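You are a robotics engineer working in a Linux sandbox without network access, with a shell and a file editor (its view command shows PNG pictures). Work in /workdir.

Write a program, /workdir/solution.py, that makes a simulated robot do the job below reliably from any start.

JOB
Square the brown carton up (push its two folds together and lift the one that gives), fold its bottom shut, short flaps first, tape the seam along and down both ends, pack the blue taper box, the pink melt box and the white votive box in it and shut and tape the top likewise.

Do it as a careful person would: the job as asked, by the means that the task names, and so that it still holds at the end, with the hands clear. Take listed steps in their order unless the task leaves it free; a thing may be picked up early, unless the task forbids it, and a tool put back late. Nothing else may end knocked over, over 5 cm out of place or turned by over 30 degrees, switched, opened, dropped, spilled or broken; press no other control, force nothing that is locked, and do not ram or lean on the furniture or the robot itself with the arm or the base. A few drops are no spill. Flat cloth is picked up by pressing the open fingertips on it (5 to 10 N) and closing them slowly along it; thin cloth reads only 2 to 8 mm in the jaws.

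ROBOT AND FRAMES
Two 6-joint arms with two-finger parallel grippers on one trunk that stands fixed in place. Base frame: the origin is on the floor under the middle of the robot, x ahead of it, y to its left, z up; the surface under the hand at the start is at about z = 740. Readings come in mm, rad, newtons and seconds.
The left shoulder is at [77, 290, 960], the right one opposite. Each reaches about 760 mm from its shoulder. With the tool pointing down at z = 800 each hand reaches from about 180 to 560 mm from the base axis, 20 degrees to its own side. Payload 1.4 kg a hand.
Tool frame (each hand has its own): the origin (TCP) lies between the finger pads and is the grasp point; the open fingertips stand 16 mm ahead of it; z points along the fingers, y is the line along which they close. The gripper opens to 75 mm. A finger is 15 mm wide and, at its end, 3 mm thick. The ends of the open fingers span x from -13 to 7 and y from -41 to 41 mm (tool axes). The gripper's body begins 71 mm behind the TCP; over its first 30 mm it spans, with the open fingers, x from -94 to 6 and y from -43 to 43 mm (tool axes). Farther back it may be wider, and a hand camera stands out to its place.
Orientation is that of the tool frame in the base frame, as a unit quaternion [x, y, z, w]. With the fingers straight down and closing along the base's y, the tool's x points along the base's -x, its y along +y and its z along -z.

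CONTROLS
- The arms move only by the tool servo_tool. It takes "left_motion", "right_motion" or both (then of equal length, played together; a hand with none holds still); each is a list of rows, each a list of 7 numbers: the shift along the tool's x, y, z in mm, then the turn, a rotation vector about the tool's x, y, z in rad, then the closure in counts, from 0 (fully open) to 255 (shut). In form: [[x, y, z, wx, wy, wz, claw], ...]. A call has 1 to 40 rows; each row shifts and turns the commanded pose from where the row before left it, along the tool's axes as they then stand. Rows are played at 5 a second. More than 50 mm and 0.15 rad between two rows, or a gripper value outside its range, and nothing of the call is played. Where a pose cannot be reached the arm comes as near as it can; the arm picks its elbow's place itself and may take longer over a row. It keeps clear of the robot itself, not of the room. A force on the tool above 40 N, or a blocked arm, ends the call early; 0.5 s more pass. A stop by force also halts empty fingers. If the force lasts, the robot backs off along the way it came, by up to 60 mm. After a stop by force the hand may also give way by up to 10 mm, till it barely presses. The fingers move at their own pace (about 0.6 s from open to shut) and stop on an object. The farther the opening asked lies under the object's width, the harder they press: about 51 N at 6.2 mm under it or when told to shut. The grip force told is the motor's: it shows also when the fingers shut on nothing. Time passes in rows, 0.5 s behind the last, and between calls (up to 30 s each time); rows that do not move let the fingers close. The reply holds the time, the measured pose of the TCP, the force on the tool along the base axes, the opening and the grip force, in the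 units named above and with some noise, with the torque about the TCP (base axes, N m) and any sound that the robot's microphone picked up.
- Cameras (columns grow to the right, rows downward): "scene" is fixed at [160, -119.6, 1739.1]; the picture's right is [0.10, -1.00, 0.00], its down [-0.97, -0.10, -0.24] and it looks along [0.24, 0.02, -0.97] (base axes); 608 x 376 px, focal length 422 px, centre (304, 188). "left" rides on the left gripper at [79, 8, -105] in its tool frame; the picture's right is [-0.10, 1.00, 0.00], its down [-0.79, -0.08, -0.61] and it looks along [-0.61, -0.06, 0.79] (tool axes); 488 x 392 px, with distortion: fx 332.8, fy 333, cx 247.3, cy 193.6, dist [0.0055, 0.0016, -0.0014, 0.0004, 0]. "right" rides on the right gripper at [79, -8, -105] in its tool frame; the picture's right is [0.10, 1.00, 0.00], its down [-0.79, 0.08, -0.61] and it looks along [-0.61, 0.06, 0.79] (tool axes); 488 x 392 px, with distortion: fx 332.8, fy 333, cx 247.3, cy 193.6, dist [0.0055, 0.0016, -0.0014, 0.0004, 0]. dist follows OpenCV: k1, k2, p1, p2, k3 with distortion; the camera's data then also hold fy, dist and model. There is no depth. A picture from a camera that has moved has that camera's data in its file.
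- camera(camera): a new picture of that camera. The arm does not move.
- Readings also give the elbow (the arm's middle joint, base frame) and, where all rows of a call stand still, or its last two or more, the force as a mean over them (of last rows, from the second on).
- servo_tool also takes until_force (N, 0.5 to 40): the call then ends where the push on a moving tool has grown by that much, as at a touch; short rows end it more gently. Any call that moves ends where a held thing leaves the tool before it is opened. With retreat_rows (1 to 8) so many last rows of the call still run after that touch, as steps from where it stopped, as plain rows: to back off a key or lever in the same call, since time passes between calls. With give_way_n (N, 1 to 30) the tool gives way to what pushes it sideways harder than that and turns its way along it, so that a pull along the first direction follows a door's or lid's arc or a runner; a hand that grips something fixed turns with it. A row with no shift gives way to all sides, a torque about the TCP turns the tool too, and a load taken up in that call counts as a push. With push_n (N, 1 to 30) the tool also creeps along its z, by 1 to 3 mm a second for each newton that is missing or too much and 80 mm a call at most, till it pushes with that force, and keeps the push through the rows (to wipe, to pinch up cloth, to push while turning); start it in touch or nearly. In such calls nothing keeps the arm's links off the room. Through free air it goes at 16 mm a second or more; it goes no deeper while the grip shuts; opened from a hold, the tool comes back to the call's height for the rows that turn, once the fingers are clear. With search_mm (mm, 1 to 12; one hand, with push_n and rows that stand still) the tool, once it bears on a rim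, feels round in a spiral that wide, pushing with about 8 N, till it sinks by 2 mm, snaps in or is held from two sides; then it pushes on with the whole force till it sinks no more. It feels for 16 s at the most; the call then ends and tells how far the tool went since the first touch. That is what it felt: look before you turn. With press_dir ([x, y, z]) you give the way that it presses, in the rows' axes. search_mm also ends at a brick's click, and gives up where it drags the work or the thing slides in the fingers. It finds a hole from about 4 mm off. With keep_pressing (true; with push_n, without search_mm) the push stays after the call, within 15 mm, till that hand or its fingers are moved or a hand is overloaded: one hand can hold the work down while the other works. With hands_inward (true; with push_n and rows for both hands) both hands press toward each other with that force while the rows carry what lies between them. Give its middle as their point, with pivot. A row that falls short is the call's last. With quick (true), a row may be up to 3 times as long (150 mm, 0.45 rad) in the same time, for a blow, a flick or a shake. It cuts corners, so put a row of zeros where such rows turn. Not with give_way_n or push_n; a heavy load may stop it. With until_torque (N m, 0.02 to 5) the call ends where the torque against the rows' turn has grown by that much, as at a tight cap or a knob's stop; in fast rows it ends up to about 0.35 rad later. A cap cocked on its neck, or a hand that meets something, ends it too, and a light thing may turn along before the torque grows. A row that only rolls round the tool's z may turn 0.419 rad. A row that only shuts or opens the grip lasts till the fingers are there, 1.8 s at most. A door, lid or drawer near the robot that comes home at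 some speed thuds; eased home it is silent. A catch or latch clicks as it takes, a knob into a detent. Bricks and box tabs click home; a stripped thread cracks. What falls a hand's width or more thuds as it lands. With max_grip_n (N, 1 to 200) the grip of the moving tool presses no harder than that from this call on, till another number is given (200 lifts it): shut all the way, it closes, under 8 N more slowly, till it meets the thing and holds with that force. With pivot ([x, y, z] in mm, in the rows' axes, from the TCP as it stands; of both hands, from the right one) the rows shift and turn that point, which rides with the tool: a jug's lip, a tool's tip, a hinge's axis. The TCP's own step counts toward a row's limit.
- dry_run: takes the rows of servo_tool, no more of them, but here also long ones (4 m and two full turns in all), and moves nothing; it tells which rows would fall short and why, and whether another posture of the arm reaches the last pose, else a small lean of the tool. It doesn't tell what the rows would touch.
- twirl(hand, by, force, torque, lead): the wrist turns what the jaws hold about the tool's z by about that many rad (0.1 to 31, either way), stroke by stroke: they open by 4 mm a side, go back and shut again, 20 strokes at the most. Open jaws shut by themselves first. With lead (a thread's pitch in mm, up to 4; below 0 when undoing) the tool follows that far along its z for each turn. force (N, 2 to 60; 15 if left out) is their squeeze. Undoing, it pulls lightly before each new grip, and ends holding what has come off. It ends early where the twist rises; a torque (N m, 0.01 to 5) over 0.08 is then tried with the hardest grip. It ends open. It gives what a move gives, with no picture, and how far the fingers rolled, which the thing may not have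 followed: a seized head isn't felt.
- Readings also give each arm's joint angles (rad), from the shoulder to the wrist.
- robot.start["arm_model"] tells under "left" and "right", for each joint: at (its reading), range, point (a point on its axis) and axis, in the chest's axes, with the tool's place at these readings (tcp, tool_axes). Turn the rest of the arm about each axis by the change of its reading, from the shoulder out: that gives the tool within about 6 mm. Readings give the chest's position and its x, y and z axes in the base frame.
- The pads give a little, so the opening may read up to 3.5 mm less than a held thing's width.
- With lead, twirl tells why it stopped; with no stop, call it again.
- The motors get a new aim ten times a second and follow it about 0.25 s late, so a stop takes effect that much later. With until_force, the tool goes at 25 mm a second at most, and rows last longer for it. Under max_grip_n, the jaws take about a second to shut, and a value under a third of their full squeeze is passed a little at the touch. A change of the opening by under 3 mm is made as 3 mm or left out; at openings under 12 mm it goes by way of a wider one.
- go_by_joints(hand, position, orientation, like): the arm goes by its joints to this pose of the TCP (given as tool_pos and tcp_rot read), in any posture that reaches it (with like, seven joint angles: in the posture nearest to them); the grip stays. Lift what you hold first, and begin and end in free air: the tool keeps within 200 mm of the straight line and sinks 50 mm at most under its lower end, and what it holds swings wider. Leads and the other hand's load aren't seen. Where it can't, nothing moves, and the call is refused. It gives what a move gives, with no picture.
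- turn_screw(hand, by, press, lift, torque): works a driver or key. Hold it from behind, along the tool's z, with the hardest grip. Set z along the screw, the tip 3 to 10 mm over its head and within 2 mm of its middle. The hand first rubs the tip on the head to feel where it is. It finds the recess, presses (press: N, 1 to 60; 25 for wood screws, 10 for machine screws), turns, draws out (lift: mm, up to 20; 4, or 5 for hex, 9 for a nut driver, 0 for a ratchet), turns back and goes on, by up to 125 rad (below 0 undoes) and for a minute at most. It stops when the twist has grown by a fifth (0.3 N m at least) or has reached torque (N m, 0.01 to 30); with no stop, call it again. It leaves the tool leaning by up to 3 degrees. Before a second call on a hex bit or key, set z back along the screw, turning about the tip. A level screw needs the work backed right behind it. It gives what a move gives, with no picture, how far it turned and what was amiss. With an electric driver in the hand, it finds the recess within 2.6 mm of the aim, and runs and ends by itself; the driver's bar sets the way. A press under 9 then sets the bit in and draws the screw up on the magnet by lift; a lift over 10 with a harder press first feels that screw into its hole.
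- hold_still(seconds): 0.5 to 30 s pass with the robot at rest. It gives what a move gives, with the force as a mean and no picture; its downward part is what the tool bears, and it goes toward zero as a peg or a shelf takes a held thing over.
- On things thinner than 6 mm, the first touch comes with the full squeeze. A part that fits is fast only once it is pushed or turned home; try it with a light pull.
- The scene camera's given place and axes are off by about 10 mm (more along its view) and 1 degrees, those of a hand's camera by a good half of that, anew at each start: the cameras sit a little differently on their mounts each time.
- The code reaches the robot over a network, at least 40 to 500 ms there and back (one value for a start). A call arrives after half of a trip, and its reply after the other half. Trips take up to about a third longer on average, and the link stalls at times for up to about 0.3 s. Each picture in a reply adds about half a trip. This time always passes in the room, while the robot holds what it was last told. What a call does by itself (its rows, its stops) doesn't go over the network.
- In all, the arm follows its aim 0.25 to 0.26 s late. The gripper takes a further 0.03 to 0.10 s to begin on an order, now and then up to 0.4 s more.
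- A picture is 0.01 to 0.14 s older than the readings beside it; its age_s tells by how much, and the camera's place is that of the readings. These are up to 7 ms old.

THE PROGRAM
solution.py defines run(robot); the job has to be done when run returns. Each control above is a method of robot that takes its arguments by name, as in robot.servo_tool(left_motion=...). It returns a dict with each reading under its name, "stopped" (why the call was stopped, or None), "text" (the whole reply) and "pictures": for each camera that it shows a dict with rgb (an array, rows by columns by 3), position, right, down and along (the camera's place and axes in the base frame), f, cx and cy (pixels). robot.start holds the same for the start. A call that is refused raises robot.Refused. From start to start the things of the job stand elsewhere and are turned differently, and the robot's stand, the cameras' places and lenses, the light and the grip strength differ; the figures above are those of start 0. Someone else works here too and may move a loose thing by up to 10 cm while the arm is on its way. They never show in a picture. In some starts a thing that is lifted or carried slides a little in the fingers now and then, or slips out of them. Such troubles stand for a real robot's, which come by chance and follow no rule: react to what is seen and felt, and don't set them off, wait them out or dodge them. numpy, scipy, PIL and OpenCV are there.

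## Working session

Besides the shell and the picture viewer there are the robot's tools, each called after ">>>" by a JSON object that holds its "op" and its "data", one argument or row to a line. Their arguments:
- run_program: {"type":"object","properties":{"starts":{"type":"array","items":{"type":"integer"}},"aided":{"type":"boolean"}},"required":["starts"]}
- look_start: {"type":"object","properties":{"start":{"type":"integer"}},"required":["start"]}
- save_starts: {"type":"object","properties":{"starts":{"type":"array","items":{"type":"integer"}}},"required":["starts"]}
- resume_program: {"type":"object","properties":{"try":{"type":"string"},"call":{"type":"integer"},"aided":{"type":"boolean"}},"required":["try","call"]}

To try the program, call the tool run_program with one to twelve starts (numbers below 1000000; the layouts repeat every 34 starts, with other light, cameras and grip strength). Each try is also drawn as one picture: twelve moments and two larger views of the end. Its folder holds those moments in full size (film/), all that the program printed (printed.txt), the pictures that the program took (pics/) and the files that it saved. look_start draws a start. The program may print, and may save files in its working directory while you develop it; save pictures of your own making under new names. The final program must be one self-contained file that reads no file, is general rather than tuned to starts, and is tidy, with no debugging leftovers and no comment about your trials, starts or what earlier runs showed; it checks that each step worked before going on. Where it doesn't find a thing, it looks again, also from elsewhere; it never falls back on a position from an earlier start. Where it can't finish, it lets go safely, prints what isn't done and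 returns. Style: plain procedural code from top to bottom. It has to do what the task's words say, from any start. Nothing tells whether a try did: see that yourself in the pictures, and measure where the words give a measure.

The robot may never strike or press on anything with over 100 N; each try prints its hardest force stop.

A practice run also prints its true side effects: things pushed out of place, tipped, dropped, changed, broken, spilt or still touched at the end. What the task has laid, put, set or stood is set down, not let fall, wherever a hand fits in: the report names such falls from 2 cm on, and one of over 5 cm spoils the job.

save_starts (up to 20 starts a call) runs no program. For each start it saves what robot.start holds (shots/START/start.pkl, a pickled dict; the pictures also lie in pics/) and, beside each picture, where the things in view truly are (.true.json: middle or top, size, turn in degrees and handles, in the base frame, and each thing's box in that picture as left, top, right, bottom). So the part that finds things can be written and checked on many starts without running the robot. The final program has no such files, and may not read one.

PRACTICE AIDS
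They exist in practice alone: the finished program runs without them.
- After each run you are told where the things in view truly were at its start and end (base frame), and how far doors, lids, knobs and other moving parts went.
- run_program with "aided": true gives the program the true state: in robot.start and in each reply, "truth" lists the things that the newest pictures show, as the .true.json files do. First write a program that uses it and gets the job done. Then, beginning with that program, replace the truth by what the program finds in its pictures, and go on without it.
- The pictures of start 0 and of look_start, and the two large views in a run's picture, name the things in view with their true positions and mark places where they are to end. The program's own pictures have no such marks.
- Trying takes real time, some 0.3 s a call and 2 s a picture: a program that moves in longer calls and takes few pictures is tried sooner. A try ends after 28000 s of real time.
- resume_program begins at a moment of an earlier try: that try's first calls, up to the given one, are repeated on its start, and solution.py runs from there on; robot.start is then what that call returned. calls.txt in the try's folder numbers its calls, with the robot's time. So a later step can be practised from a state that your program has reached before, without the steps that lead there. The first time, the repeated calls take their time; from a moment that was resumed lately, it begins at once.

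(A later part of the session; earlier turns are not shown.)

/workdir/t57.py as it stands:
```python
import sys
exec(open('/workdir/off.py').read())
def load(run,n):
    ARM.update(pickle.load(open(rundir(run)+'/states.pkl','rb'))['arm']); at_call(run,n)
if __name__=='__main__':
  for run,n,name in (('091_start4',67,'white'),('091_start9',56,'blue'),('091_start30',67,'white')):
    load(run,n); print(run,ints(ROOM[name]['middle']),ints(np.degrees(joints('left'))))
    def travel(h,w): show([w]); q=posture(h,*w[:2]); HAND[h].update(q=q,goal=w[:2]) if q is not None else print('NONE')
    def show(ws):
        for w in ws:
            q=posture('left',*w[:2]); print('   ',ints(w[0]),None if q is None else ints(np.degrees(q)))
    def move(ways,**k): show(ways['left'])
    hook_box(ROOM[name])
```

```bash
cd /workdir && cat src/d_job.py
```

```text
# ---------------------------------------------------------------- looking

FLAPS = 'near end', 'far end', 'near side', 'far side'


def seek_flat():
    return seek('carton', find_flat, 'right', ((420, -150), (500, -300), (500, 0)))


def seek_lying():
    flat = ROOM['flat']
    ROOM['flat'] = flat = seek('carton', partial(find_lying, flat=flat), 'right', [flat['middle']])
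    ROOM['blocks'] = [(flat['middle'] + Y * 75, Y, (140, 130), TABLE + 160)] if flat['open'] > 50 else []
    return flat


def expect(**changes):
    """Notes how the standing carton ought to be by now, and keeps the arms' ways clear of it."""
    ROOM['carton'] = carton = dict(ROOM.get('carton', {}), **changes)
    ROOM['blocks'] = [(carton['middle'], heading(carton['yaw']), (118, 88), height_of(carton) + 2)]
    return carton


def expect_bent(name, angle):
    expect(bends=[angle if flap == name else bend for flap, bend in zip(FLAPS, ROOM['carton']['bends'])])


def seek_standing():
    carton = ROOM['carton']
    return expect(**seek('carton', partial(find_standing, carton=carton), 'right', [carton['middle']]))


def seek_box(name):
    spots = (ROOM.get(name, dict(middle=(400, 150)))['middle'], (380, 380), (600, 100), (400, -100))
    return seek(name + ' box', partial(find_box, name=name), 'left', spots)


def seek_gun():
    spots = (ROOM.get('gun', dict(middle=(450, -450)))['middle'], (450, -200), (400, -650))
    ROOM['gun'] = seek('tape gun', find_gun, 'right', spots)
    return ROOM['gun']


def station(x, y, inset=112):
    """A place for the standing carton, far enough from the table's edge."""
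    return vec(max(x, ROOM['front'] + inset), y, TABLE)


def bring(middle, yaw, near=45, aligned=12):
    """Looks at the open carton, and moves it if it does not stand about as wanted."""
    for _ in range(4):
        carton = seek_standing()
        if norm(carton['middle'] - middle) < near and abs(wrap(carton['yaw'] - yaw)) < aligned:
            return carton
        carry(carton, middle, yaw)
        expect(middle=middle, yaw=yaw)
    raise Trouble('the carton could not be moved')


# ---------------------------------------------------------------- the steps of the job

def get_bearings():
    flat = seek_flat()
    park()
    cameras = [shoot('scene')]
    for hand in HANDS:
        for q in viewpoints(hand, flat['middle'], 6):
            travel(hand, (*forward(hand, q)[:2], claw(0)))
            cameras.append(shoot(hand))
        park(hand)
    check(norm(seek_flat()['middle'] - flat['middle']) < 5, 'the carton was moved meanwhile')
    calibrate(cameras, (*flat['middle'][:2], flat['yaw'], flat['open']))


def survey():
    ROOM['flat'] = flat = seek_flat()
    solids = lying_shape(*flat['middle'][:2], flat['yaw'], flat['open'])
    for name in SIZES:
        ROOM[name] = seek_box(name)
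        solids += box_shape(name, *ROOM[name]['middle'][:2], ROOM[name]['yaw'])
    right = seek_gun()['middle'][1] + 55
    park()
    camera = shoot('scene')
    ROOM['front'], ROOM['left'] = measure_table(camera, solids)
    ROOM['other brown'] = other_brown(camera, solids)
    ROOM['spot'] = vec(max(468, ROOM['front'] + 165), max(-135, right + 290), TABLE)
    end, ROOM['row'] = ROOM['spot'][1] + 285 + sum(size[0] + 25 for size in SIZES.values()), []
    for name in sorted(SIZES, key=lambda name: norm(ROOM[name]['middle'] - shoulder('left'))):
        middle = vec(ROOM['front'] + 66, end - SIZES[name][0] / 2, TABLE)
        end -= SIZES[name][0] + 25
        ROOM['row'].append(dict(name=name, middle=middle, yaw=90 if middle[1] < shoulder('left')[1] else 270))


def put_aside(number):
    """Lays a box in the row along the table's front edge, out of the carton's way."""
    box = ROOM['row'][number]
    lay_box(box, take_box(box['name']))


def lay_out():
    """Drags the carton, while it lies about flat, to where both hands can work on it."""
    for _ in range(5):
        flat = seek_lying()
        off, turn = flat['middle'] - ROOM['spot'], wrap(-93 - flat['yaw'])
        if flat['open'] > 30 or (abs(off[0]) < 14 and abs(off[1]) < 25 and abs(turn) < 7):
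            return flat
        yaw = flat['yaw'] + np.clip(turn, -60, 60)
        drag_flat(flat, ROOM['spot'], yaw)
        ROOM['flat'] = dict(flat, middle=ROOM['spot'], yaw=yaw)
    raise Trouble('the carton did not follow the fingers')


def open_carton():
    flat = lay_out()
    if flat['open'] < 72:
        square_up(flat)
        check(seek_lying()['open'] > 72, 'the carton did not stay open')


def stand_carton():
    stand_up(seek_lying(), station(420, -85), 125)
    expect(middle=station(420, -85), yaw=125, shear=0, give=10, rim=TABLE + DEPTH + FLAP, bends=[0, 0, 0, 0])
    seek_standing()


def fold_short(name):
    fold_flap('right', bring(station(420, -85), 125), name)
    expect_bent(name, 60)


def crease_short(name):
    crease_flap(bring(station(420, -85), 125, 60, 16), name)
    expect_bent(name, 85)
    expect(give=3)


def fold_long(name):
    """The carton slides across as a long flap is folded, and is set off its place by as much."""
    offset, near, aligned = (-12, 20, 6) if name == 'far side' else (8, 22, 6)
    fold_flap('left', bring(station(445, -100) + heading(233) * offset, 143, near, aligned), name)
    expect_bent(name, 35)


def flatten_long(name):
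    flatten_flap(seek_standing(), name)
    expect_bent(name, 45)


def shift_gun(goal):
    for _ in range(4):
        gun = seek_gun()
        if norm(gun['middle'] - goal['middle']) < 22 and abs(wrap(gun['yaw'] - goal['yaw'])) < 10:
            return
        grasps = [grasp for grasp in (TO_SHIFT, TO_TAPE)
                  if all(posture('right', *on_gun(at, grasp)[:2]) is not None for at in (gun, goal))]
        check(grasps, 'the tape gun is out of reach')
        above = [on_gun(gun, grasps[0], back, gap=60) for back in (150, 125, 100)]
        above = [end for end in above if posture('right', *end[:2]) is not None]
        if above:
            travel('right', above[0])
            gun = find_gun(shoot('right'), gun['middle'], 110) or gun
        take_gun(gun, grasps[0], 22)
        ROOM.setdefault('gun home', gun)
        play(dict(right=[on_gun(goal, grasps[0], up=22)]))
        lay_gun(goal, grasps[0])
    raise Trouble('the tape gun could not be shifted')


def ready_gun():
    """Turns the tape gun so that the right hand can take it the way it needs it."""
    shift_gun(dict(middle=vec(max(425, ROOM['front'] + 90), -415, TABLE), yaw=68))


def return_gun():
    shift_gun(ROOM['gun home'])


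def put_gun_down():
    travel('right', on_gun(*HAND['right']['taken'], up=70))
    lay_gun(*HAND['right']['taken'])


def tape():
    ready_gun()
    carton = seek_standing()
    taped = carton['tape'] > 0.35
    if not taped:
        expect(bends=[90, 90, 45, 45])
    take_gun(ROOM['gun'], TO_TAPE, 40)
    hold_shut(carton, taped)
    held = find_standing(shoot('scene'), dict(carton, bends=[90] * 4, give=1))
    check(not held or norm(held['middle'] - carton['middle']) < 16, 'the long flaps did not close')
    expect(bends=[90] * 4, give=1)
    whole = tape_seam(carton)
    park('left')
    put_gun_down()
    check(seek_standing()['tape'] > 0.85 and whole, 'the tape did not run in one piece')


def turn_upright():
    middle = station(425, min(-40, ROOM['left'] - 250))
    yaw = bearing((shoulder('left') + shoulder('right')) / 2 - middle) % 360
    if seek_standing()['tape'] > 0.5:
        expect(rim=TABLE + DEPTH + FLAP, bends=[90] * 4)
        align(seek_standing(), middle, yaw)
        expect(middle=middle, yaw=yaw)
        carton = seek_standing()
        check(abs(carton['yaw'] - yaw) < 9 and abs(carton['middle'][1] - middle[1]) < 25, 'the carton could not be turned')
        expect(rim=TABLE + DEPTH + 2, bends=[0] * 4)
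        turn_over(carton)
        check(seek_standing()['tape'] < 0.5, 'the carton did not roll over')


def pack(name):
    """The blue box lies lengthwise on the bottom, the others across it and away from the near end."""
    carton = bring(station(415, -20, 85), 230, 25, 8)
    along = -sides(carton)[0]
    yaw, floor = bearing(along), carton['middle'] + Z * 2 * BOARD
    if norm(ROOM[name]['middle'] - carton['middle']) < 60:
        return
    if name == 'blue':
        box = dict(name=name, middle=floor + heading(yaw + 90) * 7 + Z * 10, yaw=yaw)
        lower_box(box, take_box(name, 15, 15, 11), carton['rim'], 0 * along)
    else:
        ahead, aside, slide = dict(pink=(-44, 15, -4), white=(0, 6, -25))[name]
        box = dict(name=name, middle=floor + along * ahead + heading(yaw + 90) * aside + Z * SIZES['blue'][2], yaw=yaw + 90)
        lower_box(box, take_box(name, 30, 4, 15), carton['rim'], along * slide)


def turn_to_close():
    if ROOM['carton']['yaw'] > 180:
        expect(yaw=ROOM['carton']['yaw'] - 180)
    bring(station(420, -85), 125)


def make_room():
    """Shoves the upper boxes along until none shows where the far flap has to swing."""
    for _ in range(3):
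        carton = bring(station(420, -85), 125, 60, 16)
        shove_contents(carton)
        (along, across), camera = sides(carton), shoot('right')
        gap = along * np.arange(-95, -35, 3)[:, None, None] + across * np.arange(-60, 61, 3)[:, None]
        if np.mean(sample(camera, signs(camera, 'pink'), carton['middle'] + Z * 67 + gap) > 0.3) < 0.01:
            return


def back_off():
    """Gets both hands clear after something went wrong, and lays down what they carry."""
    for hand in HANDS:
        if HAND[hand]['load'] is not None and opening(hand) < 15:
            thing = HAND[hand]['taken'][0]
            ROOM[thing['name']] = dict(thing, middle=level(place(hand, HAND[hand]['load'][1])))
            HAND[hand].update(load=None, held=[])
    for hand in reversed(HANDS):
        if HAND[hand]['load'] is None:
            grip(hand, min(opening(hand) + 18 * (opening(hand) > 1), 75))
        behind = 60 - forward(hand, joints(hand))[2][4][0]
        with suppress(Trouble):
            if behind > 0 and abs(place(hand)[1]) < 200:
                move({hand: [(pose(hand)[0] + X * behind + Z * 60, pose(hand)[1])]})
            if place(hand)[2] < TABLE + 260:
                lift_off(hand, 110)
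    if HAND['left']['load'] is not None:
        lay_box(*HAND['left']['taken'])
    if HAND['right']['load'] is not None:
        park('left')
        put_gun_down()
    park()


def job():
    """The steps of the job, each with its name and how often it may be tried."""
    def closing(part, between):
        return [('fold the near short %s flap' % part, 4, partial(fold_short, 'near end')),
                ('crease that flap', 5, partial(crease_short, 'near end')),
                *between,
                ('fold the far short %s flap' % part, 4, partial(fold_short, 'far end')),
                ('crease that flap', 5, partial(crease_short, 'far end')),
                ('fold the far long %s flap' % part, 3, partial(fold_long, 'far side')),
                ('flatten that flap', 3, partial(flatten_long, 'far side')),
                ('fold the near long %s flap' % part, 3, partial(fold_long, 'near side')),
                ('tape the %s' % part, 6, tape)]

    return [('calibrate the arms and cameras', 3, get_bearings),
            ('find the things', 2, survey),
            *[('put a box aside', 3, partial(put_aside, number)) for number in range(len(SIZES))],
            ('square the carton up', 10, open_carton),
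            ('stand the carton up', 3, stand_carton),
            *closing('bottom', []),
            ('turn the carton over', 4, turn_upright),
            *[('pack the %s box' % name, 4, partial(pack, name)) for name in SIZES],
            ('turn the carton round', 3, turn_to_close),
            *closing('top', [('make room for the far flap', 3, make_room)]),
            ('put the tape gun back', 3, return_gun),
            ('get the hands clear', 2, park)]


def attempt(tries, step):
    """Does a step, backing off and beginning anew when it goes wrong. Gives the last trouble, if it never worked."""
    for _ in range(tries):
        try:
            step()
            return None
        except (Trouble, LINK['robot'].Refused) as trouble:
            last = trouble
        for _ in range(2):
            with suppress(Trouble, LINK['robot'].Refused):
                back_off()
                break
    return last


def run(robot):
    LINK.update(robot=robot, now=robot.start, heard='')
    load_arms(robot.start)
    to_do = job()
    for index, (name, tries, step) in enumerate(to_do):
        trouble = attempt(tries, step)
        if trouble:
            if 'gun home' in ROOM:
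                attempt(2, return_gun)
            print('Could not %s: %s.' % (name, trouble))
            print('Not done: %s.' % '; '.join(name for name, *_ in to_do[index:]))
            return
    print('The carton is packed and taped shut.')
```

```bash
cd /workdir && cat src/b_vision.py src/b_vision2.py src/b_vision3.py
```

```text
# ---------------------------------------------------------------- pictures

def shoot(name):
    """A new picture with its camera's data."""
    view = call('camera', camera=name)['pictures'][name]
    image = np.asarray(view['rgb'], np.float32)
    lens = np.array([[view['f'], 0, view['cx']], [0, view.get('fy', view['f']), view['cy']], [0, 0, 1]])
    if any(view.get('dist', ())):
        image = cv2.undistort(image, lens, vec(*view['dist']))
    given = vec(*view['position']), np.column_stack([view['right'], view['down'], view['along']])
    camera = dict(name=name, image=image, lens=lens, given=given, reading=reading(name) if name in HANDS else None)
    camera = placed(camera, ARM[name]['errors'] if name in HANDS else ROOM.get('scene errors', EXACT))
    camera['tint'] = tints(camera)
    return dict(camera, shown=1 - arms_in(camera))


def placed(camera, errors):
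    """The camera where it truly is, with these errors of its mount and of its arm."""
    spot, axes = camera['given']
    shift, turn = errors[-6:-3], matrix(np.radians(errors[-3:]))
    if camera['name'] not in HANDS:
        return dict(camera, place=spot + shift, axes=turn @ axes)
    q, p, R = camera['reading']
    true_p, true_R = corrected(camera['name'], q, p, R, errors)
    return dict(camera, place=true_p + true_R @ (R.T @ (spot - p) + shift), axes=true_R @ turn @ R.T @ axes)


def project(camera, points):
    rays = (np.asarray(points, float) - camera['place']) @ camera['axes'] @ camera['lens'].T
    return rays[..., :2] / np.maximum(rays[..., 2:], 1)


def sample(camera, image, points):
    """The image's values at a grid of points in the room."""
    return cv2.remap(np.float32(image), np.float32(project(camera, points)), None, cv2.INTER_LINEAR)


def overhead(camera, image, middle, half, step):
    """The camera turned to look straight down on a square about a point, with `step` mm to a pixel."""
    size, axes = int(2 * half / step) + 1, np.diag([1.0, -1.0, -1.0])
    ray = (middle - camera['place']) @ axes
    lens = np.array([[ray[2], 0, half - ray[0]], [0, ray[2], half - ray[1]], [0, 0, step]]) / step
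    warp = lens @ axes @ camera['axes'] @ np.linalg.inv(camera['lens'])
    return dict(place=camera['place'], axes=axes, lens=lens, image=cv2.warpPerspective(image, warp, (size, size)))


def outline(camera, solids):
    """A mask of what some convex solids, each given by its corners, cover in the picture."""
    mask = np.zeros(camera['image'].shape[:2], np.uint8)
    for corners in solids:
        pixels = np.clip(project(camera, corners) * 16, -1e5, 1e5).round().astype(np.int32)
        cv2.fillConvexPoly(mask, cv2.convexHull(pixels), 1, shift=4)
    return mask


def widened(mask, pixels):
    return cv2.dilate(mask, cv2.getStructuringElement(cv2.MORPH_ELLIPSE, (2 * pixels + 1,) * 2))


def tones(rgb):
    """Logarithms of brightness, of red over green and of blue over green."""
    red, green, blue = np.moveaxis(np.log(rgb + 4), -1, 0)
    return np.stack([np.log(rgb.mean(axis=-1) + 4), red - green, blue - green], axis=-1)


def tints(camera):
    """The picture's tones, counted from the table's light grey."""
    values = tones(overhead(camera, camera['image'], vec(500, 0, TABLE), 560, 8)['image']).reshape(-1, 3)
    values = values[(values[:, 0] > 4.2) & (np.abs(values[:, 1:]) < 0.2).all(axis=1)]
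    grey = np.median(values, axis=0) if len(values) else vec(5, 0, 0)
    for width in (0.08, 0.05, 0.04, 0.04):
        weights = np.exp(-(((values - grey) / (6 * width, width, width)) ** 2).sum(axis=1))
        grey = (weights @ values + 1e-6 * grey) / (weights.sum() + 1e-6)
    return (tones(camera['image']) - grey).astype(np.float32)


TINTS = dict(card=(-0.4, 0.22, -0.33), blue=(-0.55, -0.41, 0.46), pink=(0.05, 0.38, 0.11), green=(-0.65, -0.47, -0.33),
             orange=(-0.45, 0.41, -0.72), wood=(0.1, 0.14, -0.3), dark=(-1.3, 0, 0), table=(0, 0, 0))


def likeness(tint, wanted, others):
    """From 1, where the picture has one of the wanted tints, to -1, where it has one of the others."""
    def away(choices):
        return np.min([np.linalg.norm((tint - np.float32(c)) * np.float32([0.25, 1, 1]), axis=-1) for c in choices], axis=0)
    return np.clip((away(others) - away(wanted)) / 0.15, -1, 1)


def arms_in(camera):
    """A mask of what the arms hide."""
    masks = {hand: np.zeros(camera['image'].shape[:2], np.uint8) for hand in HANDS}
    for hand in HANDS:
        middles, radii = balls(hand, joints(hand), opening(hand))
        for middle, radius in zip(middles, radii):
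            depth = (middle - camera['place']) @ camera['axes'][:, 2]
            if depth > radius:
                pixel = np.clip(project(camera, middle), -1e4, 1e4).astype(int).tolist()
                cv2.circle(masks[hand], pixel, int(camera['lens'][0, 0] * (radius + 8) / depth), 1, -1)
    if camera['name'] in HANDS:
        tint = cv2.blur(camera['tint'], (3, 3))
        dark = (np.linalg.norm(tint[..., 1:], axis=-1) < 0.16) & (tint[..., 0] < -0.55)
        masks[camera['name']] &= widened(cv2.erode(np.uint8(dark), np.ones((5, 5))), 5)
    return masks['left'] | masks['right']


def whiteness(camera, point):
    """From 1, where the picture is brighter than the grey about it, to -1, for a box near a point; print does not count."""
    scale = camera['lens'][0, 0] / norm(point - camera['place'])
    bright, colour = camera['tint'][..., 0], cv2.blur(np.linalg.norm(camera['tint'][..., 1:], axis=-1), (3, 3))
    bright = cv2.morphologyEx(cv2.GaussianBlur(bright, (3, 3), 0), cv2.MORPH_CLOSE, np.ones((int(4 * scale) * 2 + 3,) * 2))
    around, window = -0.5, (int(170 * scale),) * 2
    for _ in range(4):
        grey = np.float32((colour < 0.12) & (bright > around - 0.22))
        around = cv2.blur(bright * grey, window) / (cv2.blur(grey, window) + 1e-3)
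    return np.clip(np.minimum((bright - around - 0.04) / 0.07, (0.19 - colour) / 0.05), -1, 1) * camera['shown']


def signs(camera, *colours):
    """From 1, where the picture shows one of these colours, over 0, where it is hidden, to -1."""
    others = [tint for name, tint in TINTS.items() if name not in colours and (name != 'wood' or camera['name'] == 'scene')]
    return likeness(camera['tint'], [TINTS[name] for name in colours], others) * camera['shown']


def cardboard(camera):
    """Signs of the carton and its tape; in the scene camera's picture, other brown things do not count."""
    return signs(camera, 'card', 'orange') * (1 - ROOM.get('other brown', 0) * (camera['name'] == 'scene'))


def locate(camera, evidence, shape, guess, reach, yaws, loose=(), rim=0.0):
    """The pose (x, y, yaw and what else is loose) in which a shape covers the evidence best, and how well it does.

    It is sought within `reach` of the guess, in the given turns from it; `rim` weighs a clear margin round it.
    """
    def view(at, margin, step):
        corners = np.vstack(shape(*at))
        middle = (corners.min(axis=0) + corners.max(axis=0)) / 2
        plain = overhead(camera, evidence[:1, :1], middle, 0, 1)
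        return overhead(camera, evidence, middle, np.linalg.norm(project(plain, corners), axis=1).max() + margin, step)

    def pattern(top, at, step):
        inside = outline(top, shape(*at))
        return inside * np.float32(1 + rim) - rim * widened(inside, round(12 / step)) if rim else inside

    guess = vec(*guess)
    wide, narrow, best = view(guess, reach + 16, 4), view(guess, 16, 4), (-np.inf, guess)
    for yaw in yaws:
        at = guess + np.eye(len(guess))[2] * yaw
        scores = cv2.matchTemplate(wide['image'], np.float32(pattern(narrow, at, 4)), cv2.TM_CCORR)
        _, score, _, spot = cv2.minMaxLoc(scores)
        at[:2] += (spot + narrow['lens'][:2, 2] - wide['lens'][:2, 2]) * (4, -4)
        best = max(best, (score, at), key=lambda pair: pair[0])

    def fitness(at):
        strain = sum(((value - usual) / give) ** 2 for value, usual, give in zip(at[3:], guess[3:], loose))
        return cv2.mean(top['image'] * pattern(top, at, step))[0] * top['image'].size * step ** 2 - 100 * strain

    at = best[1]
    for step, strides in ((2, (8, 4, 2)), (0.8, (1, 0.5))):
        top = view(at, 30, step)
        score = fitness(at)
        for stride in strides:
            for _ in range(12):
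                before, first = score, at
                for change in [*np.diag(vec(1, 1, 0.6, *[1] * len(loose)) * stride), None]:
                    change = at - first if change is None else change
                    for trial in (at + change, at - change):
                        if (value := fitness(trial)) > score:
                            at, score = trial, value
                            break
                if score == before:
                    break
    inside = outline(top, shape(*at))
    border, margin = (widened(part, 15) - widened(part, 4) for part in (1 - inside, inside))
    return at, (cv2.mean(top['image'], border)[0], -cv2.mean(top['image'], margin)[0], score * (1000 / step / top['lens'][0, 0]) ** 2)


# ---------------------------------------------------------------- the shapes of things

LENGTH, WIDTH, DEPTH, FLAP, BOARD = 210.0, 150.0, 101.0, 75.0, 3.5
SIZES = {'blue': (165, 48, 26), 'pink': (105, 52, 34), 'white': (125, 44, 40)}
CUBE = np.array([(a, b, c) for a in (0, 1) for b in (0, 1) for c in (0, 1)], float)


def slab(corner, *edges):
    return corner + CUBE @ np.array(edges)


def box_shape(name, x, y, yaw, low=0, base=TABLE):
    length, width, height = SIZES[name]
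    along, across = heading(yaw) * length, heading(yaw + 90) * width
    return [slab(vec(x, y, base + low) - (along + across) / 2, along, across, Z * (height - low))]


def lying_shape(x, y, yaw, angle):
    """The carton on its side, opened by an angle; x and y are its middle when it is flat."""
    right, ahead = heading(yaw), heading(yaw + 90)
    fold, rise = vec(x, y, TABLE + BOARD) - right * (LENGTH + WIDTH) / 2, right * cos(angle) + Z * sin(angle)
    out, long, short = Z * cos(angle) - right * sin(angle), ahead * (DEPTH + 2 * FLAP), ahead * (DEPTH + 2 * FLAP - 2 * BOARD)
    return [slab(fold - long / 2, right * LENGTH, long, -Z * BOARD),
            slab(fold - long / 2 + rise * WIDTH, right * LENGTH, long, Z * BOARD),
            slab(fold - short / 2, rise * WIDTH, short, out * BOARD),
            slab(fold - short / 2 + right * LENGTH, rise * WIDTH, short, -out * BOARD)]


def standing_shape(rim, x, y, yaw, shear, *bends):
    """The carton's walls and upper flaps; these are bent in by their angles: near end, far end, near side, far side."""
    along, across, solids = heading(yaw), heading(yaw + 90 + shear), []
    for bend, (out, side) in zip(bends, ((along * LENGTH, across * WIDTH), (-along * LENGTH, across * WIDTH),
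                                         (across * WIDTH, along * LENGTH), (-across * WIDTH, along * LENGTH))):
        high = rim - TABLE - BOARD * (norm(side) < norm(out))
        normal, foot = unit(out - side * (side @ out) / (side @ side)), vec(x, y, TABLE) + (out - side) / 2
        solids += [slab(foot - unit(side) * 2, side + unit(side) * 4, Z * high, normal * BOARD),
                   slab(foot + Z * high + unit(side) * 3, side - unit(side) * 6, (Z * cos(bend) - normal * sin(bend)) * FLAP,
                        (normal * cos(bend) + Z * sin(bend)) * BOARD)]
    if rim < TABLE + DEPTH + FLAP / 2:
        solids.append(slab(vec(x, y, TABLE) - (along * LENGTH + across * WIDTH) / 2, along * LENGTH, across * WIDTH, Z))
    return solids


def height_of(carton):
    return carton['rim'] + BOARD + FLAP * cos(min(carton['bends']))


def gun_shape(x, y, yaw):
    """The tape gun's green hub and handle; x and y are the middle of the hub."""
    along, across = heading(yaw), heading(yaw + 90)
    hub = [vec(x, y, TABLE + 56) + heading(turn) * 37 for turn in range(0, 360, 15)]
    return [np.array(hub), slab(vec(x, y, TABLE + 12) - along * 191 - across * 38, along * 130, across * 22, Z * 34)]


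# ---------------------------------------------------------------- calibration

EYE, GAZE = vec(79, 0, -105), unit(vec(-0.49, 0, 0.88))   # a hand's camera, and a line just over its fingertips
APEX = vec(5, 0, 15)                                      # the end of the shut fingers as that camera sees it
ARM_SPREAD = vec(1.2, 0.8, 0.8, 3.5, 2.5, 1.3, 20, 20, 20, 3.5, 3.5, 3.5, 0.5, 0.5, 0.5)
SCENE_SPREAD = vec(7, 7, 12, 0.8, 0.8, 0.7)


def viewpoint(hand, target, distance, lean, turn):
    """A posture in which the hand's camera looks at a point, leaning by a vector and with its top toward a bearing."""
    R = frame(lean - Z, heading(turn)) @ frame(GAZE, X).T
    return best_posture(hand, target, R, EYE + GAZE * distance, (7, 7, 7), 8)


def viewpoints(hand, target, count):
    """Free postures, as unlike each other as may be, in which the hand's camera looks at a point."""
    out, found = bearing(target - shoulder(hand)), []
    for distance, side, turn in product((300, 420, 540), range(-120, 121, 30), (-110, -40, 40, 110)):
        if distance > 500 and len(found) > 3 * count:
            break
        q = viewpoint(hand, target, distance, heading(out + side) * distance / 520, out + 180 + turn)
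        p, R, points, _ = forward(hand, q)
        aimed = unit(target - p - R @ EYE) @ R @ GAZE > cos(10)
        if aimed and p[0] < 540 and p[2] > TABLE + 100 and points[3][0] > 150 and q[2] > 0.55 and q[1] > -0.5 and clearance(hand, q, 0) > 50:
            found.append(q)
    chosen = found[:1]
    while len(chosen) < min(count, len(found)):
        chosen.append(max(found, key=lambda q: min(norm((q - other) * (2, 1, 1, 1, 1.5, 0.6)) for other in chosen)))
    return sorted(chosen, key=lambda q: q[5])


def find_apex(cameras):
    """The pixel where the shut fingers end, from pictures of one hand's camera before changing backgrounds."""
    _, p, R = cameras[0]['reading']
    u, v = project(placed(cameras[0], EXACT), p + R @ APEX).astype(int)
    bright = np.percentile([camera['image'].mean(axis=2) for camera in cameras], 70, axis=0)
    window = cv2.GaussianBlur(bright, (3, 3), 0)[v - 40:v + 50, u - 50:u + 50]
    dark = window < (np.percentile(window[-15:], 8) + np.percentile(window[:15], 20)) / 2
    labels = cv2.connectedComponents(np.uint8(dark))[1]
    rows, columns = np.nonzero(labels == np.bincount(labels[-5:][dark[-5:]], minlength=1).argmax())
    return vec(columns[rows < rows.min() + 8].mean() + u - 50, rows.min() + v - 40)


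def find_edges(camera, evidence, solids, reach):
    """Points of the solids' outline, its normals there and the pixels where the evidence shows that edge cleanly."""
    covered, points, normals = outline(camera, solids), [], []
    for corners in solids:
        pixels = project(camera, corners)
        hull = cv2.convexHull(np.float32(pixels), returnPoints=False).ravel()
        for a, b in zip(hull, np.roll(hull, -1)):
            count = int(norm(corners[b] - corners[a]) / 12)
            for share in (np.arange(count) + 1) / (count + 1):
                points.append(corners[a] + (corners[b] - corners[a]) * share)
                normals.append(unit(pixels[b] - pixels[a])[::-1] * (1, -1))
    points, normals, offsets = np.array(points), np.array(normals), np.arange(-reach, reach + 0.1, 0.5)
    lines = np.float32(project(camera, points)[:, None] + normals[:, None] * offsets[:, None])
    profiles = cv2.remap(evidence, lines, None, cv2.INTER_LINEAR)
    outer = ~cv2.remap(covered, lines, None, cv2.INTER_NEAREST)[:, len(offsets) // 2 + 4].astype(bool)
    step = np.clip(np.cumsum(profiles, axis=1).argmax(axis=1), 6, len(offsets) - 8)
    near = np.take_along_axis(profiles, step[:, None] + np.arange(-6, 8), axis=1)
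    clean = outer & (near[:, :3].min(axis=1) > 0.4) & (near[:, -3:].max(axis=1) < -0.6)
    shift = offsets[step] + 0.25 + np.clip(near / 0.5, -1, 1).sum(axis=1) / 4
    return points[clean], normals[clean], (project(camera, points) + normals * shift[:, None])[clean]


def calibrate(cameras, flat):
    """Finds the errors of both arms and of all cameras from their pictures of the flat carton."""
    spread = np.r_[ARM_SPREAD, ARM_SPREAD, SCENE_SPREAD, 30, 30, 3]
    middle, solids = vec(*flat[:2], TABLE), lying_shape(*flat)
    own = {hand: [camera for camera in cameras if camera['name'] == hand] for hand in HANDS}
    apex = {hand: find_apex(own[hand]) for hand in HANDS}
    home = {hand: posture(hand, level(shoulder(hand)) + vec(390, 0, 36), frame(-Z, -X)) for hand in HANDS}

    def errors(x, name):
        return dict(left=x[:15], right=x[15:30], scene=x[30:36])[name]

    def from_carton(x, camera):
        """The camera, moved so that it sees the carton as the errors x have it."""
        camera, back = placed(camera, errors(x, camera['name'])), about(Z, -x[38])
        return dict(camera, place=middle + back @ (camera['place'] - middle - vec(*x[36:38], 0)), axes=back @ camera['axes'])

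    def gaps(x):
        return [((project(from_carton(x, camera), points) - pixels) * normals).sum(axis=1)
                for camera, (points, normals, pixels) in zip(cameras, edges)]

    def misfit(scaled, width):
        x, parts = scaled * spread, [scaled]
        parts += [np.arctan(gap / width) * width * 0.26 for gap in gaps(x)]
        for hand in HANDS:
            camera = placed(own[hand][0], errors(x, hand))
            p, R = corrected(hand, *camera['reading'], errors(x, hand))
            parts.append(np.arctan((project(camera, p + R @ APEX) - apex[hand]) / 12) * 18)
            parts.append((forward(hand, home[hand], errors(x, hand))[0] - forward(hand, home[hand], EXACT)[0]) / 4)
        return np.concatenate(parts)

    edges, x, evidences = [], 0 * spread, [signs(camera, 'card') for camera in cameras]
    for camera, evidence in zip(cameras, evidences):
        seen = locate(camera, evidence, lying_shape, flat, 60, (-6, 0, 6), (0.5,))[0]
        points, normals, pixels = find_edges(camera, evidence, lying_shape(*seen), 14)
        edges.append(((points - vec(*seen[:2], TABLE)) @ about(Z, seen[2] - flat[2]) + middle, normals, pixels))
    for width, reach in ((12, 22), (4, 12), (2, 8), (2, 8)):
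        x = least_squares(misfit, x / spread, args=(width,), max_nfev=8).x * spread
        edges = [find_edges(from_carton(x, camera), evidence, solids, reach) for camera, evidence in zip(cameras, evidences)]
    check(np.mean([np.sum(np.abs(gap) < 2.5) > 15 for gap in gaps(x)]) > 0.6, 'the pictures of the carton disagree')
    for hand in HANDS:
        ARM[hand]['errors'] = errors(x, hand)
        adopt(hand)
    ROOM['scene errors'] = errors(x, 'scene')


# ---------------------------------------------------------------- finding things

def find_flat(camera):
    """The flat carton. The slits between its upper flaps lie off its middle, which tells its two ways round apart."""
    def slits(turn):
        grid = heading(turn) * np.arange(-44, -15)[:, None, None] + heading(turn + 90) * np.r_[-115:-60:3, 60:115:3][:, None]
        bright = sample(camera, camera['tint'][..., 0], vec(x, y, TABLE + 9) + grid).mean(axis=1)
        return np.median(bright) - bright.min()

    (x, y, yaw, _), fit = locate(camera, cardboard(camera), lying_shape, (480, -100, -90, 2), 300, range(-90, 90, 6), (2,), 0.5)
    return dict(middle=vec(x, y, TABLE), yaw=wrap(max(yaw, yaw + 180, key=slits)), open=2) if min(fit) > 0.2 else None


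def find_lying(camera, flat):
    """The carton on its side, near where it lay, however far it is open."""
    evidence = cardboard(camera)
    fits = [locate(camera, evidence, lying_shape, (*flat['middle'][:2], flat['yaw'], angle), 110, range(-24, 25, 6), (30,), 0.5)
            for angle in (4, 40, 65, 88)]
    (x, y, yaw, angle), fit = max(fits, key=lambda found: found[1][2] * (abs(found[0][2] - flat['yaw']) < 45))
    return dict(middle=vec(x, y, TABLE), yaw=yaw, open=abs(angle)) if min(fit) > 0.12 else None


def find_box(camera, name, near=(500, 100), reach=400):
    """A box on the table; its yaw points toward the left arm."""
    shape = partial(box_shape, name, low=39 * (name == 'white'))
    evidence = whiteness(camera, level(near)) if name == 'white' else signs(camera, name)
    (x, y, yaw), fit = locate(camera, evidence, shape, (*near[:2], 0), reach, range(0, 180, 10), (), 0.7)
    toward = bearing(shoulder('left') - vec(x, y, 0))
    sure = min(fit) > 0.25 and (name != 'white' or reach < 200 or fit[0] + fit[1] > 1.55)
    return dict(name=name, middle=vec(x, y, TABLE), yaw=toward + wrap(yaw - toward, 180)) if sure else None


def find_gun(camera, near=(500, -300), reach=400):
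    """The tape gun. Its hub is round, so some of its handle has to show too."""
    evidence = signs(camera, 'green')
    (x, y, yaw), fit = locate(camera, evidence, gun_shape, (*near[:2], 0), reach, range(0, 360, 10), (), 0.5)
    handle = vec(x, y, TABLE + 40) - heading(yaw + 90) * 27 - heading(yaw) * np.arange(65, 190, 5)[:, None, None]
    sure = min(fit) > 0.3 and np.mean(sample(camera, evidence, handle) > 0.3) > 0.25
    return dict(name='gun', middle=vec(x, y, TABLE), yaw=wrap(yaw)) if sure else None


def find_standing(camera, carton):
    """The standing carton, near where it is expected and with its flaps as expected, and the share of its top seam under tape."""
    guess = (*carton['middle'][:2], carton['yaw'], carton['shear'], *carton['bends'])
    loose = (carton['give'], *(2 if bend in (0, 90) else 8 for bend in carton['bends']))
    (x, y, yaw, shear, *_), fit = locate(camera, cardboard(camera), partial(standing_shape, carton['rim']),
                                         guess, 120, range(-30, 31, 6), loose, 0.5)
    seam = heading(yaw) * np.arange(-95, 96, 5)[:, None, None] + heading(yaw + 90) * np.arange(-12, 13, 3)[:, None]
    tape = sample(camera, signs(camera, 'orange'), vec(x, y, height_of(carton)) + seam).mean(axis=1) > 0
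    return dict(carton, middle=vec(x, y, TABLE), yaw=yaw, shear=shear, tape=tape.mean()) if min(fit) > 0.3 else None


def seek(what, find, hand, spots):
    """Looks for a thing with the scene camera, and then with a hand's camera from above some spots."""
    park()
    found = find(shoot('scene'))
    for spot in spots:
        if not found:
            out = bearing(level(spot) - shoulder(hand))
            travel(hand, forward(hand, viewpoint(hand, level(spot), 480, heading(out) * 0.35, out + 180))[:2])
            found = find(shoot(hand))
    check(found, 'the %s was not found' % what)
    return found


def other_brown(camera, solids):
    """A mask of what looks like cardboard outside these solids."""
    return widened(np.uint8(signs(camera, 'card', 'orange') > 0), 1) * (1 - widened(outline(camera, solids), 4))


def measure_table(camera, solids):
    """The table's front edge, and where other things than these solids begin on the left."""
    tint = cv2.blur(camera['tint'], (3, 3))
    bare = (np.linalg.norm(tint[..., 1:], axis=-1) < 0.06) & (tint[..., 0] > -0.45) & (tint[..., 0] < 0.2)
    known = camera['shown'] * (1 - widened(outline(camera, solids), 5))
    ground = overhead(camera, np.float32((2 * bare - 1) * known), vec(500, 0, TABLE), 480, 4)['image']
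    x, y = np.meshgrid(np.arange(20, 981, 4), np.arange(480, -481, -4))
    rise = np.minimum(ground[:, 3:], -ground[:, :-3]).clip(0).sum(axis=0)
    front = x[0, np.argmax(np.convolve(rise, (1, 2, 1), 'same') * (np.abs(x[0, :-3] - 310) < 150))] + 6
    taken = cv2.morphologyEx(np.uint8(ground < -0.5), cv2.MORPH_OPEN, np.ones((7, 7))) > 0
    return front, y[taken & (x > front + 60) & (x < front + 290) & (y > 0)].min(initial=480)
```

```bash
cd /workdir && cat t59.py | head -40; python3 t59.py 099_start105 262 332 | cut -c1-190; cat runs/099_start105/calls.txt | sed -n '328,331p' | cut -c1-700
```

```text
import sys
exec(open('t57.py').read().split("if __name__")[0])
run=sys.argv[1]; old=pickle.load(open(rundir(run)+'/states.pkl','rb')); ARM.update(old['arm']); last=None
for k in range(int(sys.argv[2]),int(sys.argv[3])+1):
    if k in old['states']:
        at_call(run,k); t=true_carton(); a,b=sides(ROOM['carton']); top=top_of(ROOM['carton']); rel=lambda p: ints([(p-top)@a,(p-top)@b,p[2]-top[2]])
        part='bottom' if t['rim']>900 else 'top'; roller=TO_TAPE[1].T@-TO_TAPE[0]
        line='c%s y%d f%s'%(rel(top_of(t)),t['yaw'],ints([ang('%s %s flap'%(n,part)) or 0 for n in ('front','back')]))
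        print(k,old['where'][k].split(':')[0][:5],line,'L',rel(place('left')),ints(LINK['now']['left_ft_force']),'R',rel(place('right',roller)))
262 mark c(-3,-51,0) y142 f(48,35) L (26,47,116) (5,-4,2) R (106,502,-18)
263 park c(-3,-51,0) y142 f(48,35) L (736,-319,110) (0,4,3) R (106,502,-18)
264 shoot c(-3,-51,0) y142 f(48,35) L (736,-319,110) (0,4,3) R (106,502,-18)
265 shift c(-3,-51,0) y142 f(48,35) L (737,-318,110) (0,3,3) R (-41,477,-140)
266 shoot c(-3,-51,0) y142 f(48,35) L (737,-318,110) (0,3,3) R (-41,477,-140)
267 take_ c(-3,-51,0) y142 f(48,35) L (737,-318,110) (0,3,3) R (-49,468,-201)
268 take_ c(-3,-51,0) y142 f(48,35) L (737,-318,110) (0,3,2) R (-70,449,-282)
270 take_ c(-3,-51,0) y142 f(48,35) L (737,-318,110) (0,3,2) R (-76,449,-258)
271 shift c(-3,-51,0) y142 f(48,35) L (737,-317,110) (0,4,1) R (-224,518,-260)
272 lay_g c(-3,-51,0) y142 f(48,35) L (737,-317,110) (0,2,1) R (-227,519,-267)
273 lay_g c(-3,-51,0) y142 f(48,35) L (737,-317,110) (1,3,2) R (-232,522,-279)
275 lay_g c(-3,-51,0) y142 f(48,35) L (737,-317,110) (1,2,1) R (-236,545,-194)
276 park c(-3,-51,0) y142 f(48,35) L (737,-317,110) (1,2,1) R (107,498,-15)
277 shoot c(-3,-51,0) y142 f(48,35) L (737,-317,110) (1,2,1) R (107,498,-15)
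278 shoot c(-3,-51,0) y142 f(48,35) L (737,-317,110) (1,2,1) R (107,498,-15)
279 take_ c(0,-1,0) y142 f(48,35) L (743,-259,110) (0,1,1) R (-199,216,-67)
280 take_ c(0,-1,0) y142 f(48,35) L (743,-259,110) (-1,2,3) R (-193,191,-147)
282 take_ c(0,-1,0) y142 f(48,35) L (743,-259,110) (0,2,2) R (-199,189,-99)
283 hold_ c(0,-1,0) y142 f(48,35) L (52,2,104) (-3,5,-2) R (-200,189,-98)
284 hold_ c(-1,-2,0) y142 f(48,35) L (54,1,56) (4,-5,2) R (-200,189,-98)
285 hold_ c(-1,-1,0) y142 f(53,45) L (54,-1,41) (5,-4,5) R (-200,189,-97)
286 hold_ c(-1,-5,0) y142 f(71,58) L (56,3,24) (0,0,8) R (-200,189,-97)
287 hold_ c(0,-9,0) y141 f(81,74) L (57,1,14) (0,1,11) R (-200,189,-97)
288 hold_ c(1,-10,0) y141 f(90,90) L (58,0,3) (0,-1,13) R (-200,189,-97)
289 hold_ c(1,-10,0) y141 f(90,90) L (58,0,3) (2,-2,15) R (-200,189,-97)
290 shoot c(1,-10,0) y141 f(90,90) L (58,0,3) (2,-2,15) R (-200,189,-97)
291 arch c(1,-10,0) y141 f(90,90) L (58,0,3) (0,-1,15) R (-175,-4,-43)
292 tape_ c(1,-10,0) y141 f(90,90) L (58,0,3) (2,-1,15) R (-147,-2,-53)
293 tape_ c(0,-10,0) y141 f(90,90) L (58,0,3) (1,-2,14) R (-121,0,-53)
294 tape_ c(1,-10,0) y141 f(90,90) L (58,0,3) (1,-1,16) R (-118,0,-53)
295 tape_ c(1,-10,0) y141 f(90,90) L (58,0,3) (0,-2,15) R (-116,-1,-53)
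296 tape_ c(1,-10,0) y141 f(90,90) L (58,0,3) (0,-1,15) R (-116,0,-37)
297 tape_ c(1,-10,0) y141 f(90,90) L (59,0,3) (0,-1,14) R (-115,0,-24)
298 tape_ c(1,-10,0) y141 f(90,90) L (59,0,3) (0,-1,14) R (-117,-3,-9)
299 tape_ c(1,-10,0) y141 f(90,90) L (58,0,3) (0,-1,15) R (-73,-7,10)
300 tape_ c(1,-10,0) y141 f(90,90) L (59,0,3) (0,-2,14) R (-80,1,15)
301 tape_ c(1,-10,0) y141 f(90,90) L (59,0,3) (1,-1,14) R (-79,3,10)
302 tape_ c(1,-10,0) y141 f(90,90) L (58,0,3) (1,-2,15) R (-78,2,9)
303 tape_ c(1,-10,0) y141 f(90,90) L (58,0,3) (0,-2,14) R (-79,-2,9)
304 tape_ c(1,-10,0) y141 f(90,90) L (58,0,3) (1,-2,15) R (-54,-2,9)
305 tape_ c(1,-10,0) y141 f(90,90) L (58,0,3) (1,-2,15) R (-20,2,9)
306 stead c(0,-11,0) y141 f(90,90) L (68,0,30) (0,-1,-3) R (-19,2,9)
307 stead c(1,-10,0) y141 f(90,90) L (44,-61,11) (0,0,3) R (-19,2,9)
308 stead c(1,-8,0) y141 f(90,90) L (46,-59,4) (2,1,8) R (-19,3,9)
309 stead c(1,-8,0) y141 f(90,90) L (47,-59,2) (4,0,19) R (-18,3,9)
310 tape_ c(1,-8,0) y141 f(90,90) L (47,-59,1) (1,1,18) R (-9,4,9)
311 tape_ c(1,-8,0) y141 f(90,90) L (47,-59,1) (2,1,19) R (19,2,9)
312 tape_ c(1,-8,0) y141 f(90,90) L (47,-59,1) (3,0,19) R (52,2,10)
313 tape_ c(1,-8,0) y141 f(90,90) L (47,-59,1) (1,0,18) R (71,2,10)
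314 tape_ c(1,-8,0) y141 f(90,90) L (47,-59,1) (1,2,18) R (83,3,10)
315 tape_ c(1,-8,0) y141 f(90,90) L (47,-59,1) (1,0,18) R (89,2,9)
316 tape_ c(1,-8,0) y141 f(90,90) L (47,-59,1) (0,0,18) R (93,2,9)
317 tape_ c(1,-8,0) y141 f(90,90) L (47,-59,1) (1,1,17) R (98,3,10)
318 tape_ c(1,-8,0) y141 f(90,90) L (47,-59,1) (2,1,18) R (98,0,15)
319 tape_ c(1,-8,0) y141 f(90,90) L (47,-59,1) (1,0,18) R (135,0,-11)
320 tape_ c(1,-8,0) y141 f(90,90) L (47,-59,1) (2,1,18) R (115,3,-10)
321 tape_ c(1,-8,0) y141 f(90,90) L (47,-59,1) (1,0,18) R (113,1,-8)
322 tape_ c(1,-8,0) y141 f(90,90) L (47,-59,1) (1,0,17) R (111,-3,-9)
323 tape_ c(1,-8,0) y141 f(90,90) L (47,-59,1) (2,1,18) R (112,1,-31)
324 tape_ c(1,-8,0) y141 f(90,90) L (47,-59,1) (1,0,17) R (113,3,-54)
325 tape_ c(1,-8,0) y141 f(90,90) L (47,-59,1) (0,1,18) R (114,-2,-53)
326 tape_ c(1,-8,0) y141 f(90,90) L (47,-59,1) (0,0,17) R (134,2,-51)
327 tape_ c(1,-8,0) y141 f(90,90) L (47,-59,1) (0,0,17) R (127,23,32)
330 ancho c(1,-8,0) y141 f(90,90) L (46,-58,6) (-1,0,1) R (131,32,31)
332 lift_ c(1,-8,0) y141 f(90,90) L (46,-61,117) (-8,3,-3) R (132,35,27)
328 755.1 s servo_tool
329 756.0 s go_by_joints
330 756.9 s go_by_joints
331 758.2 s servo_tool
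```

```bash
cd /workdir && cat t85.py; python3 t85.py 099_start105 'list(range(279,284))+list(range(291,296))+list(range(316,328))+list(range(346,362,3))+list(range(383,392))+list(range(412,424,3))+list(range(445,456))+list(range(466,482))' | cut -c1-170
```

```text
exec(open('off.py').read())
import sys
run=sys.argv[1]; old=pickle.load(open(rundir(run)+'/states.pkl','rb')); ARM.update(old['arm']); last=None
for k in eval(sys.argv[2]):
    if k in old['states']:
        at_call(run,k); t=true_carton(); a,b=sides(t); top=top_of(t); B=np.array([a,b,Z]); roller=TO_TAPE[1].T@-TO_TAPE[0]
        g=DEV['truth']['green tape gun']; p,R=pose('right'); inhand=TO_TAPE[1]@R.T@(vec(*g['centre'])-p)+TO_TAPE[0]
        Rg=R@TO_TAPE[1].T
        print(k,old['where'][k][:4]+old['where'][k][-4:],'R',ints(B@(place('right',roller)-top)),'gun',ints(inhand),'y%d t%d'%(g['yaw'],g['tilt']),'axis',ints(100*B@Rg[:,2]),'w%.1f'%opening('right'),'F',ints(B@LINK['now']['right_ft_force']),[x for x in g if x not in('name','centre','yaw','tilt')] if k==0 else '')
279 take1374 R (-201,216,-67) gun (-122,50,-80) y68 t0 axis (-2,0,100) w59.8 F (7,-1,0) 
280 take1375 R (-195,190,-148) gun (-148,52,1) y68 t0 axis (-1,0,100) w59.8 F (0,1,2) 
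282 take1379 R (-201,189,-99) gun (-149,52,-1) y68 t1 axis (1,1,100) w21.8 F (-1,0,-6) 
283 hold1251 R (-201,189,-98) gun (-149,52,-1) y68 t1 axis (1,1,100) w21.8 F (-1,1,-6) 
291 arch:497 R (-176,1,-43) gun (-144,52,4) y-28 t91 axis (-3,100,-1) w21.8 F (-8,-6,-1) 
292 tape1430 R (-148,4,-54) gun (-144,52,4) y-31 t90 axis (-2,100,0) w21.8 F (-9,-6,-1) 
293 tape1431 R (-121,7,-54) gun (-144,53,3) y-35 t90 axis (-2,100,0) w21.8 F (-8,-5,-2) 
294 tape1431 R (-118,6,-54) gun (-145,54,4) y-35 t90 axis (-3,100,0) w21.8 F (-8,-4,-3) 
295 tape1435 R (-117,6,-54) gun (-145,55,4) y-37 t90 axis (-3,100,0) w21.8 F (-10,-4,-3) 
316 tape1458 R (91,12,9) gun (-148,50,2) y-38 t90 axis (-2,100,0) w21.8 F (-3,4,-1) 
317 tape1458 R (97,14,9) gun (-148,50,1) y-38 t89 axis (-2,100,1) w21.8 F (-4,4,0) 
318 tape1459 R (97,10,14) gun (-150,46,1) y-36 t90 axis (-3,100,0) w21.8 F (3,-4,-4) 
319 tape1460 R (134,12,-12) gun (-148,48,1) y-37 t90 axis (-3,100,0) w21.8 F (0,-1,-1) 
320 tape1461 R (114,14,-10) gun (-151,46,2) y-37 t90 axis (-1,100,1) w21.8 F (5,-5,-4) 
321 tape1461 R (112,12,-9) gun (-151,45,2) y-37 t90 axis (-2,100,0) w21.8 F (5,-5,-4) 
322 tape1463 R (110,8,-10) gun (-151,44,2) y-36 t90 axis (-4,100,0) w21.8 F (10,-5,-4) 
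323 tape1463 R (111,12,-32) gun (-150,46,2) y-36 t90 axis (-3,100,0) w21.8 F (3,-1,-1) 
324 tape1464 R (112,13,-54) gun (-151,46,2) y-37 t90 axis (-2,100,1) w21.8 F (5,1,0) 
325 tape1464 R (113,9,-54) gun (-149,45,3) y-36 t91 axis (-2,100,-1) w21.8 F (5,0,-8) 
326 tape1464 R (133,13,-51) gun (-146,48,3) y-37 t90 axis (-2,100,0) w21.8 F (-2,1,-8) 
327 tape1465 R (125,35,31) gun (-148,47,0) y-43 t85 axis (-2,100,8) w21.8 F (-4,9,-11) 
346 take1379 R (-206,196,-100) gun (-147,52,-2) y69 t0 axis (1,1,100) w21.8 F (-1,1,-6) 
349 hold1255 R (-206,196,-98) gun (-147,53,-1) y69 t1 axis (1,1,100) w21.8 F (-2,0,-6) 
352 shoo:517 R (-206,194,-98) gun (-147,53,-1) y69 t1 axis (1,1,100) w21.8 F (-2,0,-6) 
355 tape1431 R (-120,-2,-54) gun (-142,53,4) y-45 t90 axis (0,100,0) w21.8 F (-8,-5,-2) 
358 tape1435 R (-115,0,-55) gun (-144,55,4) y-42 t90 axis (0,100,1) w21.8 F (1,4,-7) 
361 tape1439 R (-112,-1,-18) gun (-143,57,3) y-36 t90 axis (0,100,-1) w21.8 F (-9,0,-7) 
383 tape1459 R (83,-10,12) gun (-148,47,0) y-36 t90 axis (-4,100,0) w21.8 F (3,-6,-3) 
384 tape1460 R (133,-2,-13) gun (-145,48,1) y-38 t90 axis (0,100,0) w21.8 F (0,0,-1) 
385 tape1461 R (115,-1,-10) gun (-148,45,1) y-39 t90 axis (1,100,0) w21.8 F (4,-5,-3) 
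386 tape1461 R (114,-3,-9) gun (-148,45,1) y-38 t90 axis (0,100,0) w21.8 F (6,-4,-5) 
387 tape1463 R (110,-3,-8) gun (-149,44,1) y-39 t90 axis (7,100,0) w21.8 F (9,-5,-4) 
388 tape1463 R (110,-4,-31) gun (-149,46,1) y-38 t90 axis (4,100,1) w21.8 F (7,0,0) 
389 tape1464 R (111,-4,-59) gun (-148,46,1) y-39 t89 axis (7,100,2) w21.8 F (7,0,-1) 
390 tape1464 R (113,-8,-60) gun (-146,44,2) y-38 t90 axis (7,100,-1) w21.8 F (5,-1,-8) 
391 tape1464 R (135,-9,-51) gun (-143,47,1) y-39 t90 axis (8,100,0) w21.8 F (-1,0,-8) 
412 hold1251 R (-181,209,-98) gun (-148,53,-1) y70 t1 axis (1,1,100) w21.8 F (-1,0,-6) 
415 hold1255 R (-180,208,-97) gun (-148,53,-2) y70 t1 axis (1,1,100) w21.8 F (-1,0,-6) 
418 arch:497 R (-176,-6,-42) gun (-143,51,3) y-21 t91 axis (-1,100,-1) w21.8 F (5,4,-6) 
421 tape1431 R (-118,0,-52) gun (-144,54,3) y-29 t90 axis (-1,100,0) w21.8 F (4,5,-7) 
445 tape1460 R (133,-1,-11) gun (-147,48,1) y-33 t90 axis (-1,100,0) w21.8 F (0,0,-2) 
446 tape1461 R (113,3,-7) gun (-150,46,1) y-34 t90 axis (1,100,0) w21.8 F (4,-5,-4) 
447 tape1461 R (111,-1,0) gun (-150,46,0) y-33 t91 axis (0,100,-2) w21.8 F (6,-3,-4) 
448 tape1463 R (101,-3,11) gun (-151,46,1) y-32 t92 axis (0,100,-3) w21.8 F (5,0,-4) 
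449 tape1463 R (64,21,11) gun (-150,48,1) y-39 t88 axis (6,100,3) w21.8 F (1,0,3) 
450 tape1464 R (40,10,9) gun (-149,49,2) y-37 t91 axis (5,100,-2) w21.8 F (2,-4,4) 
451 tape1464 R (77,0,11) gun (-148,49,1) y-24 t96 axis (-4,99,-11) w21.8 F (0,0,-3) 
452 tape1464 R (145,25,-45) gun (-145,49,1) y-42 t83 axis (-7,99,12) w21.8 F (-2,5,-6) 
453 tape1465 R (132,0,51) gun (-146,47,0) y-34 t90 axis (-1,100,0) w21.8 F (-2,4,-8) 
454 tape1466 R (158,-1,150) gun (-149,46,-2) y-34 t90 axis (-1,100,0) w21.8 F (-2,4,-11) 
455 lift:398 R (158,-2,149) gun (-149,45,-3) y-34 t90 axis (1,100,0) w21.8 F (-2,4,-10) 
466 shoo:517 R (145,554,-16) gun (116,-354,-71) y70 t0 axis (26,-60,76) w74.8 F (-2,2,3) 
467 shoo:517 R (145,554,-16) gun (116,-354,-71) y70 t0 axis (26,-60,76) w74.8 F (-2,2,3) 
468 take1374 R (-177,240,-66) gun (-122,53,-81) y70 t0 axis (-1,1,100) w59.8 F (8,-2,-2) 
469 take1375 R (-170,214,-148) gun (-148,52,1) y70 t0 axis (-1,1,100) w59.8 F (-1,2,2) 
471 take1379 R (-176,213,-97) gun (-149,53,2) y71 t1 axis (1,1,100) w21.8 F (0,1,-6) 
472 hold1251 R (-176,213,-96) gun (-148,52,0) y71 t1 axis (1,1,100) w21.8 F (-1,1,-6) 
473 hold1252 R (-172,212,-96) gun (-149,52,1) y71 t1 axis (1,1,100) w21.8 F (0,1,-5) 
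474 hold1255 R (-172,212,-95) gun (-149,52,1) y71 t1 axis (1,1,100) w21.8 F (-2,1,-6) 
475 hold1255 R (-172,212,-96) gun (-149,53,1) y71 t1 axis (1,1,100) w21.8 F (-1,1,-6) 
476 hold1255 R (-172,212,-96) gun (-149,53,1) y71 t1 axis (1,1,100) w21.8 F (-1,1,-6) 
477 shoo:517 R (-172,212,-96) gun (-149,53,1) y71 t1 axis (1,1,100) w21.8 F (-1,1,-6) 
478 arch:497 R (-174,-5,-41) gun (-165,56,3) y-15 t92 axis (-1,100,-1) w21.8 F (1,1,-4) 
481 anch:263 R (-120,27,-80) gun (-146,52,4) y-133 t86 axis (2,100,8) w21.8 F (1,2,-4) 
```

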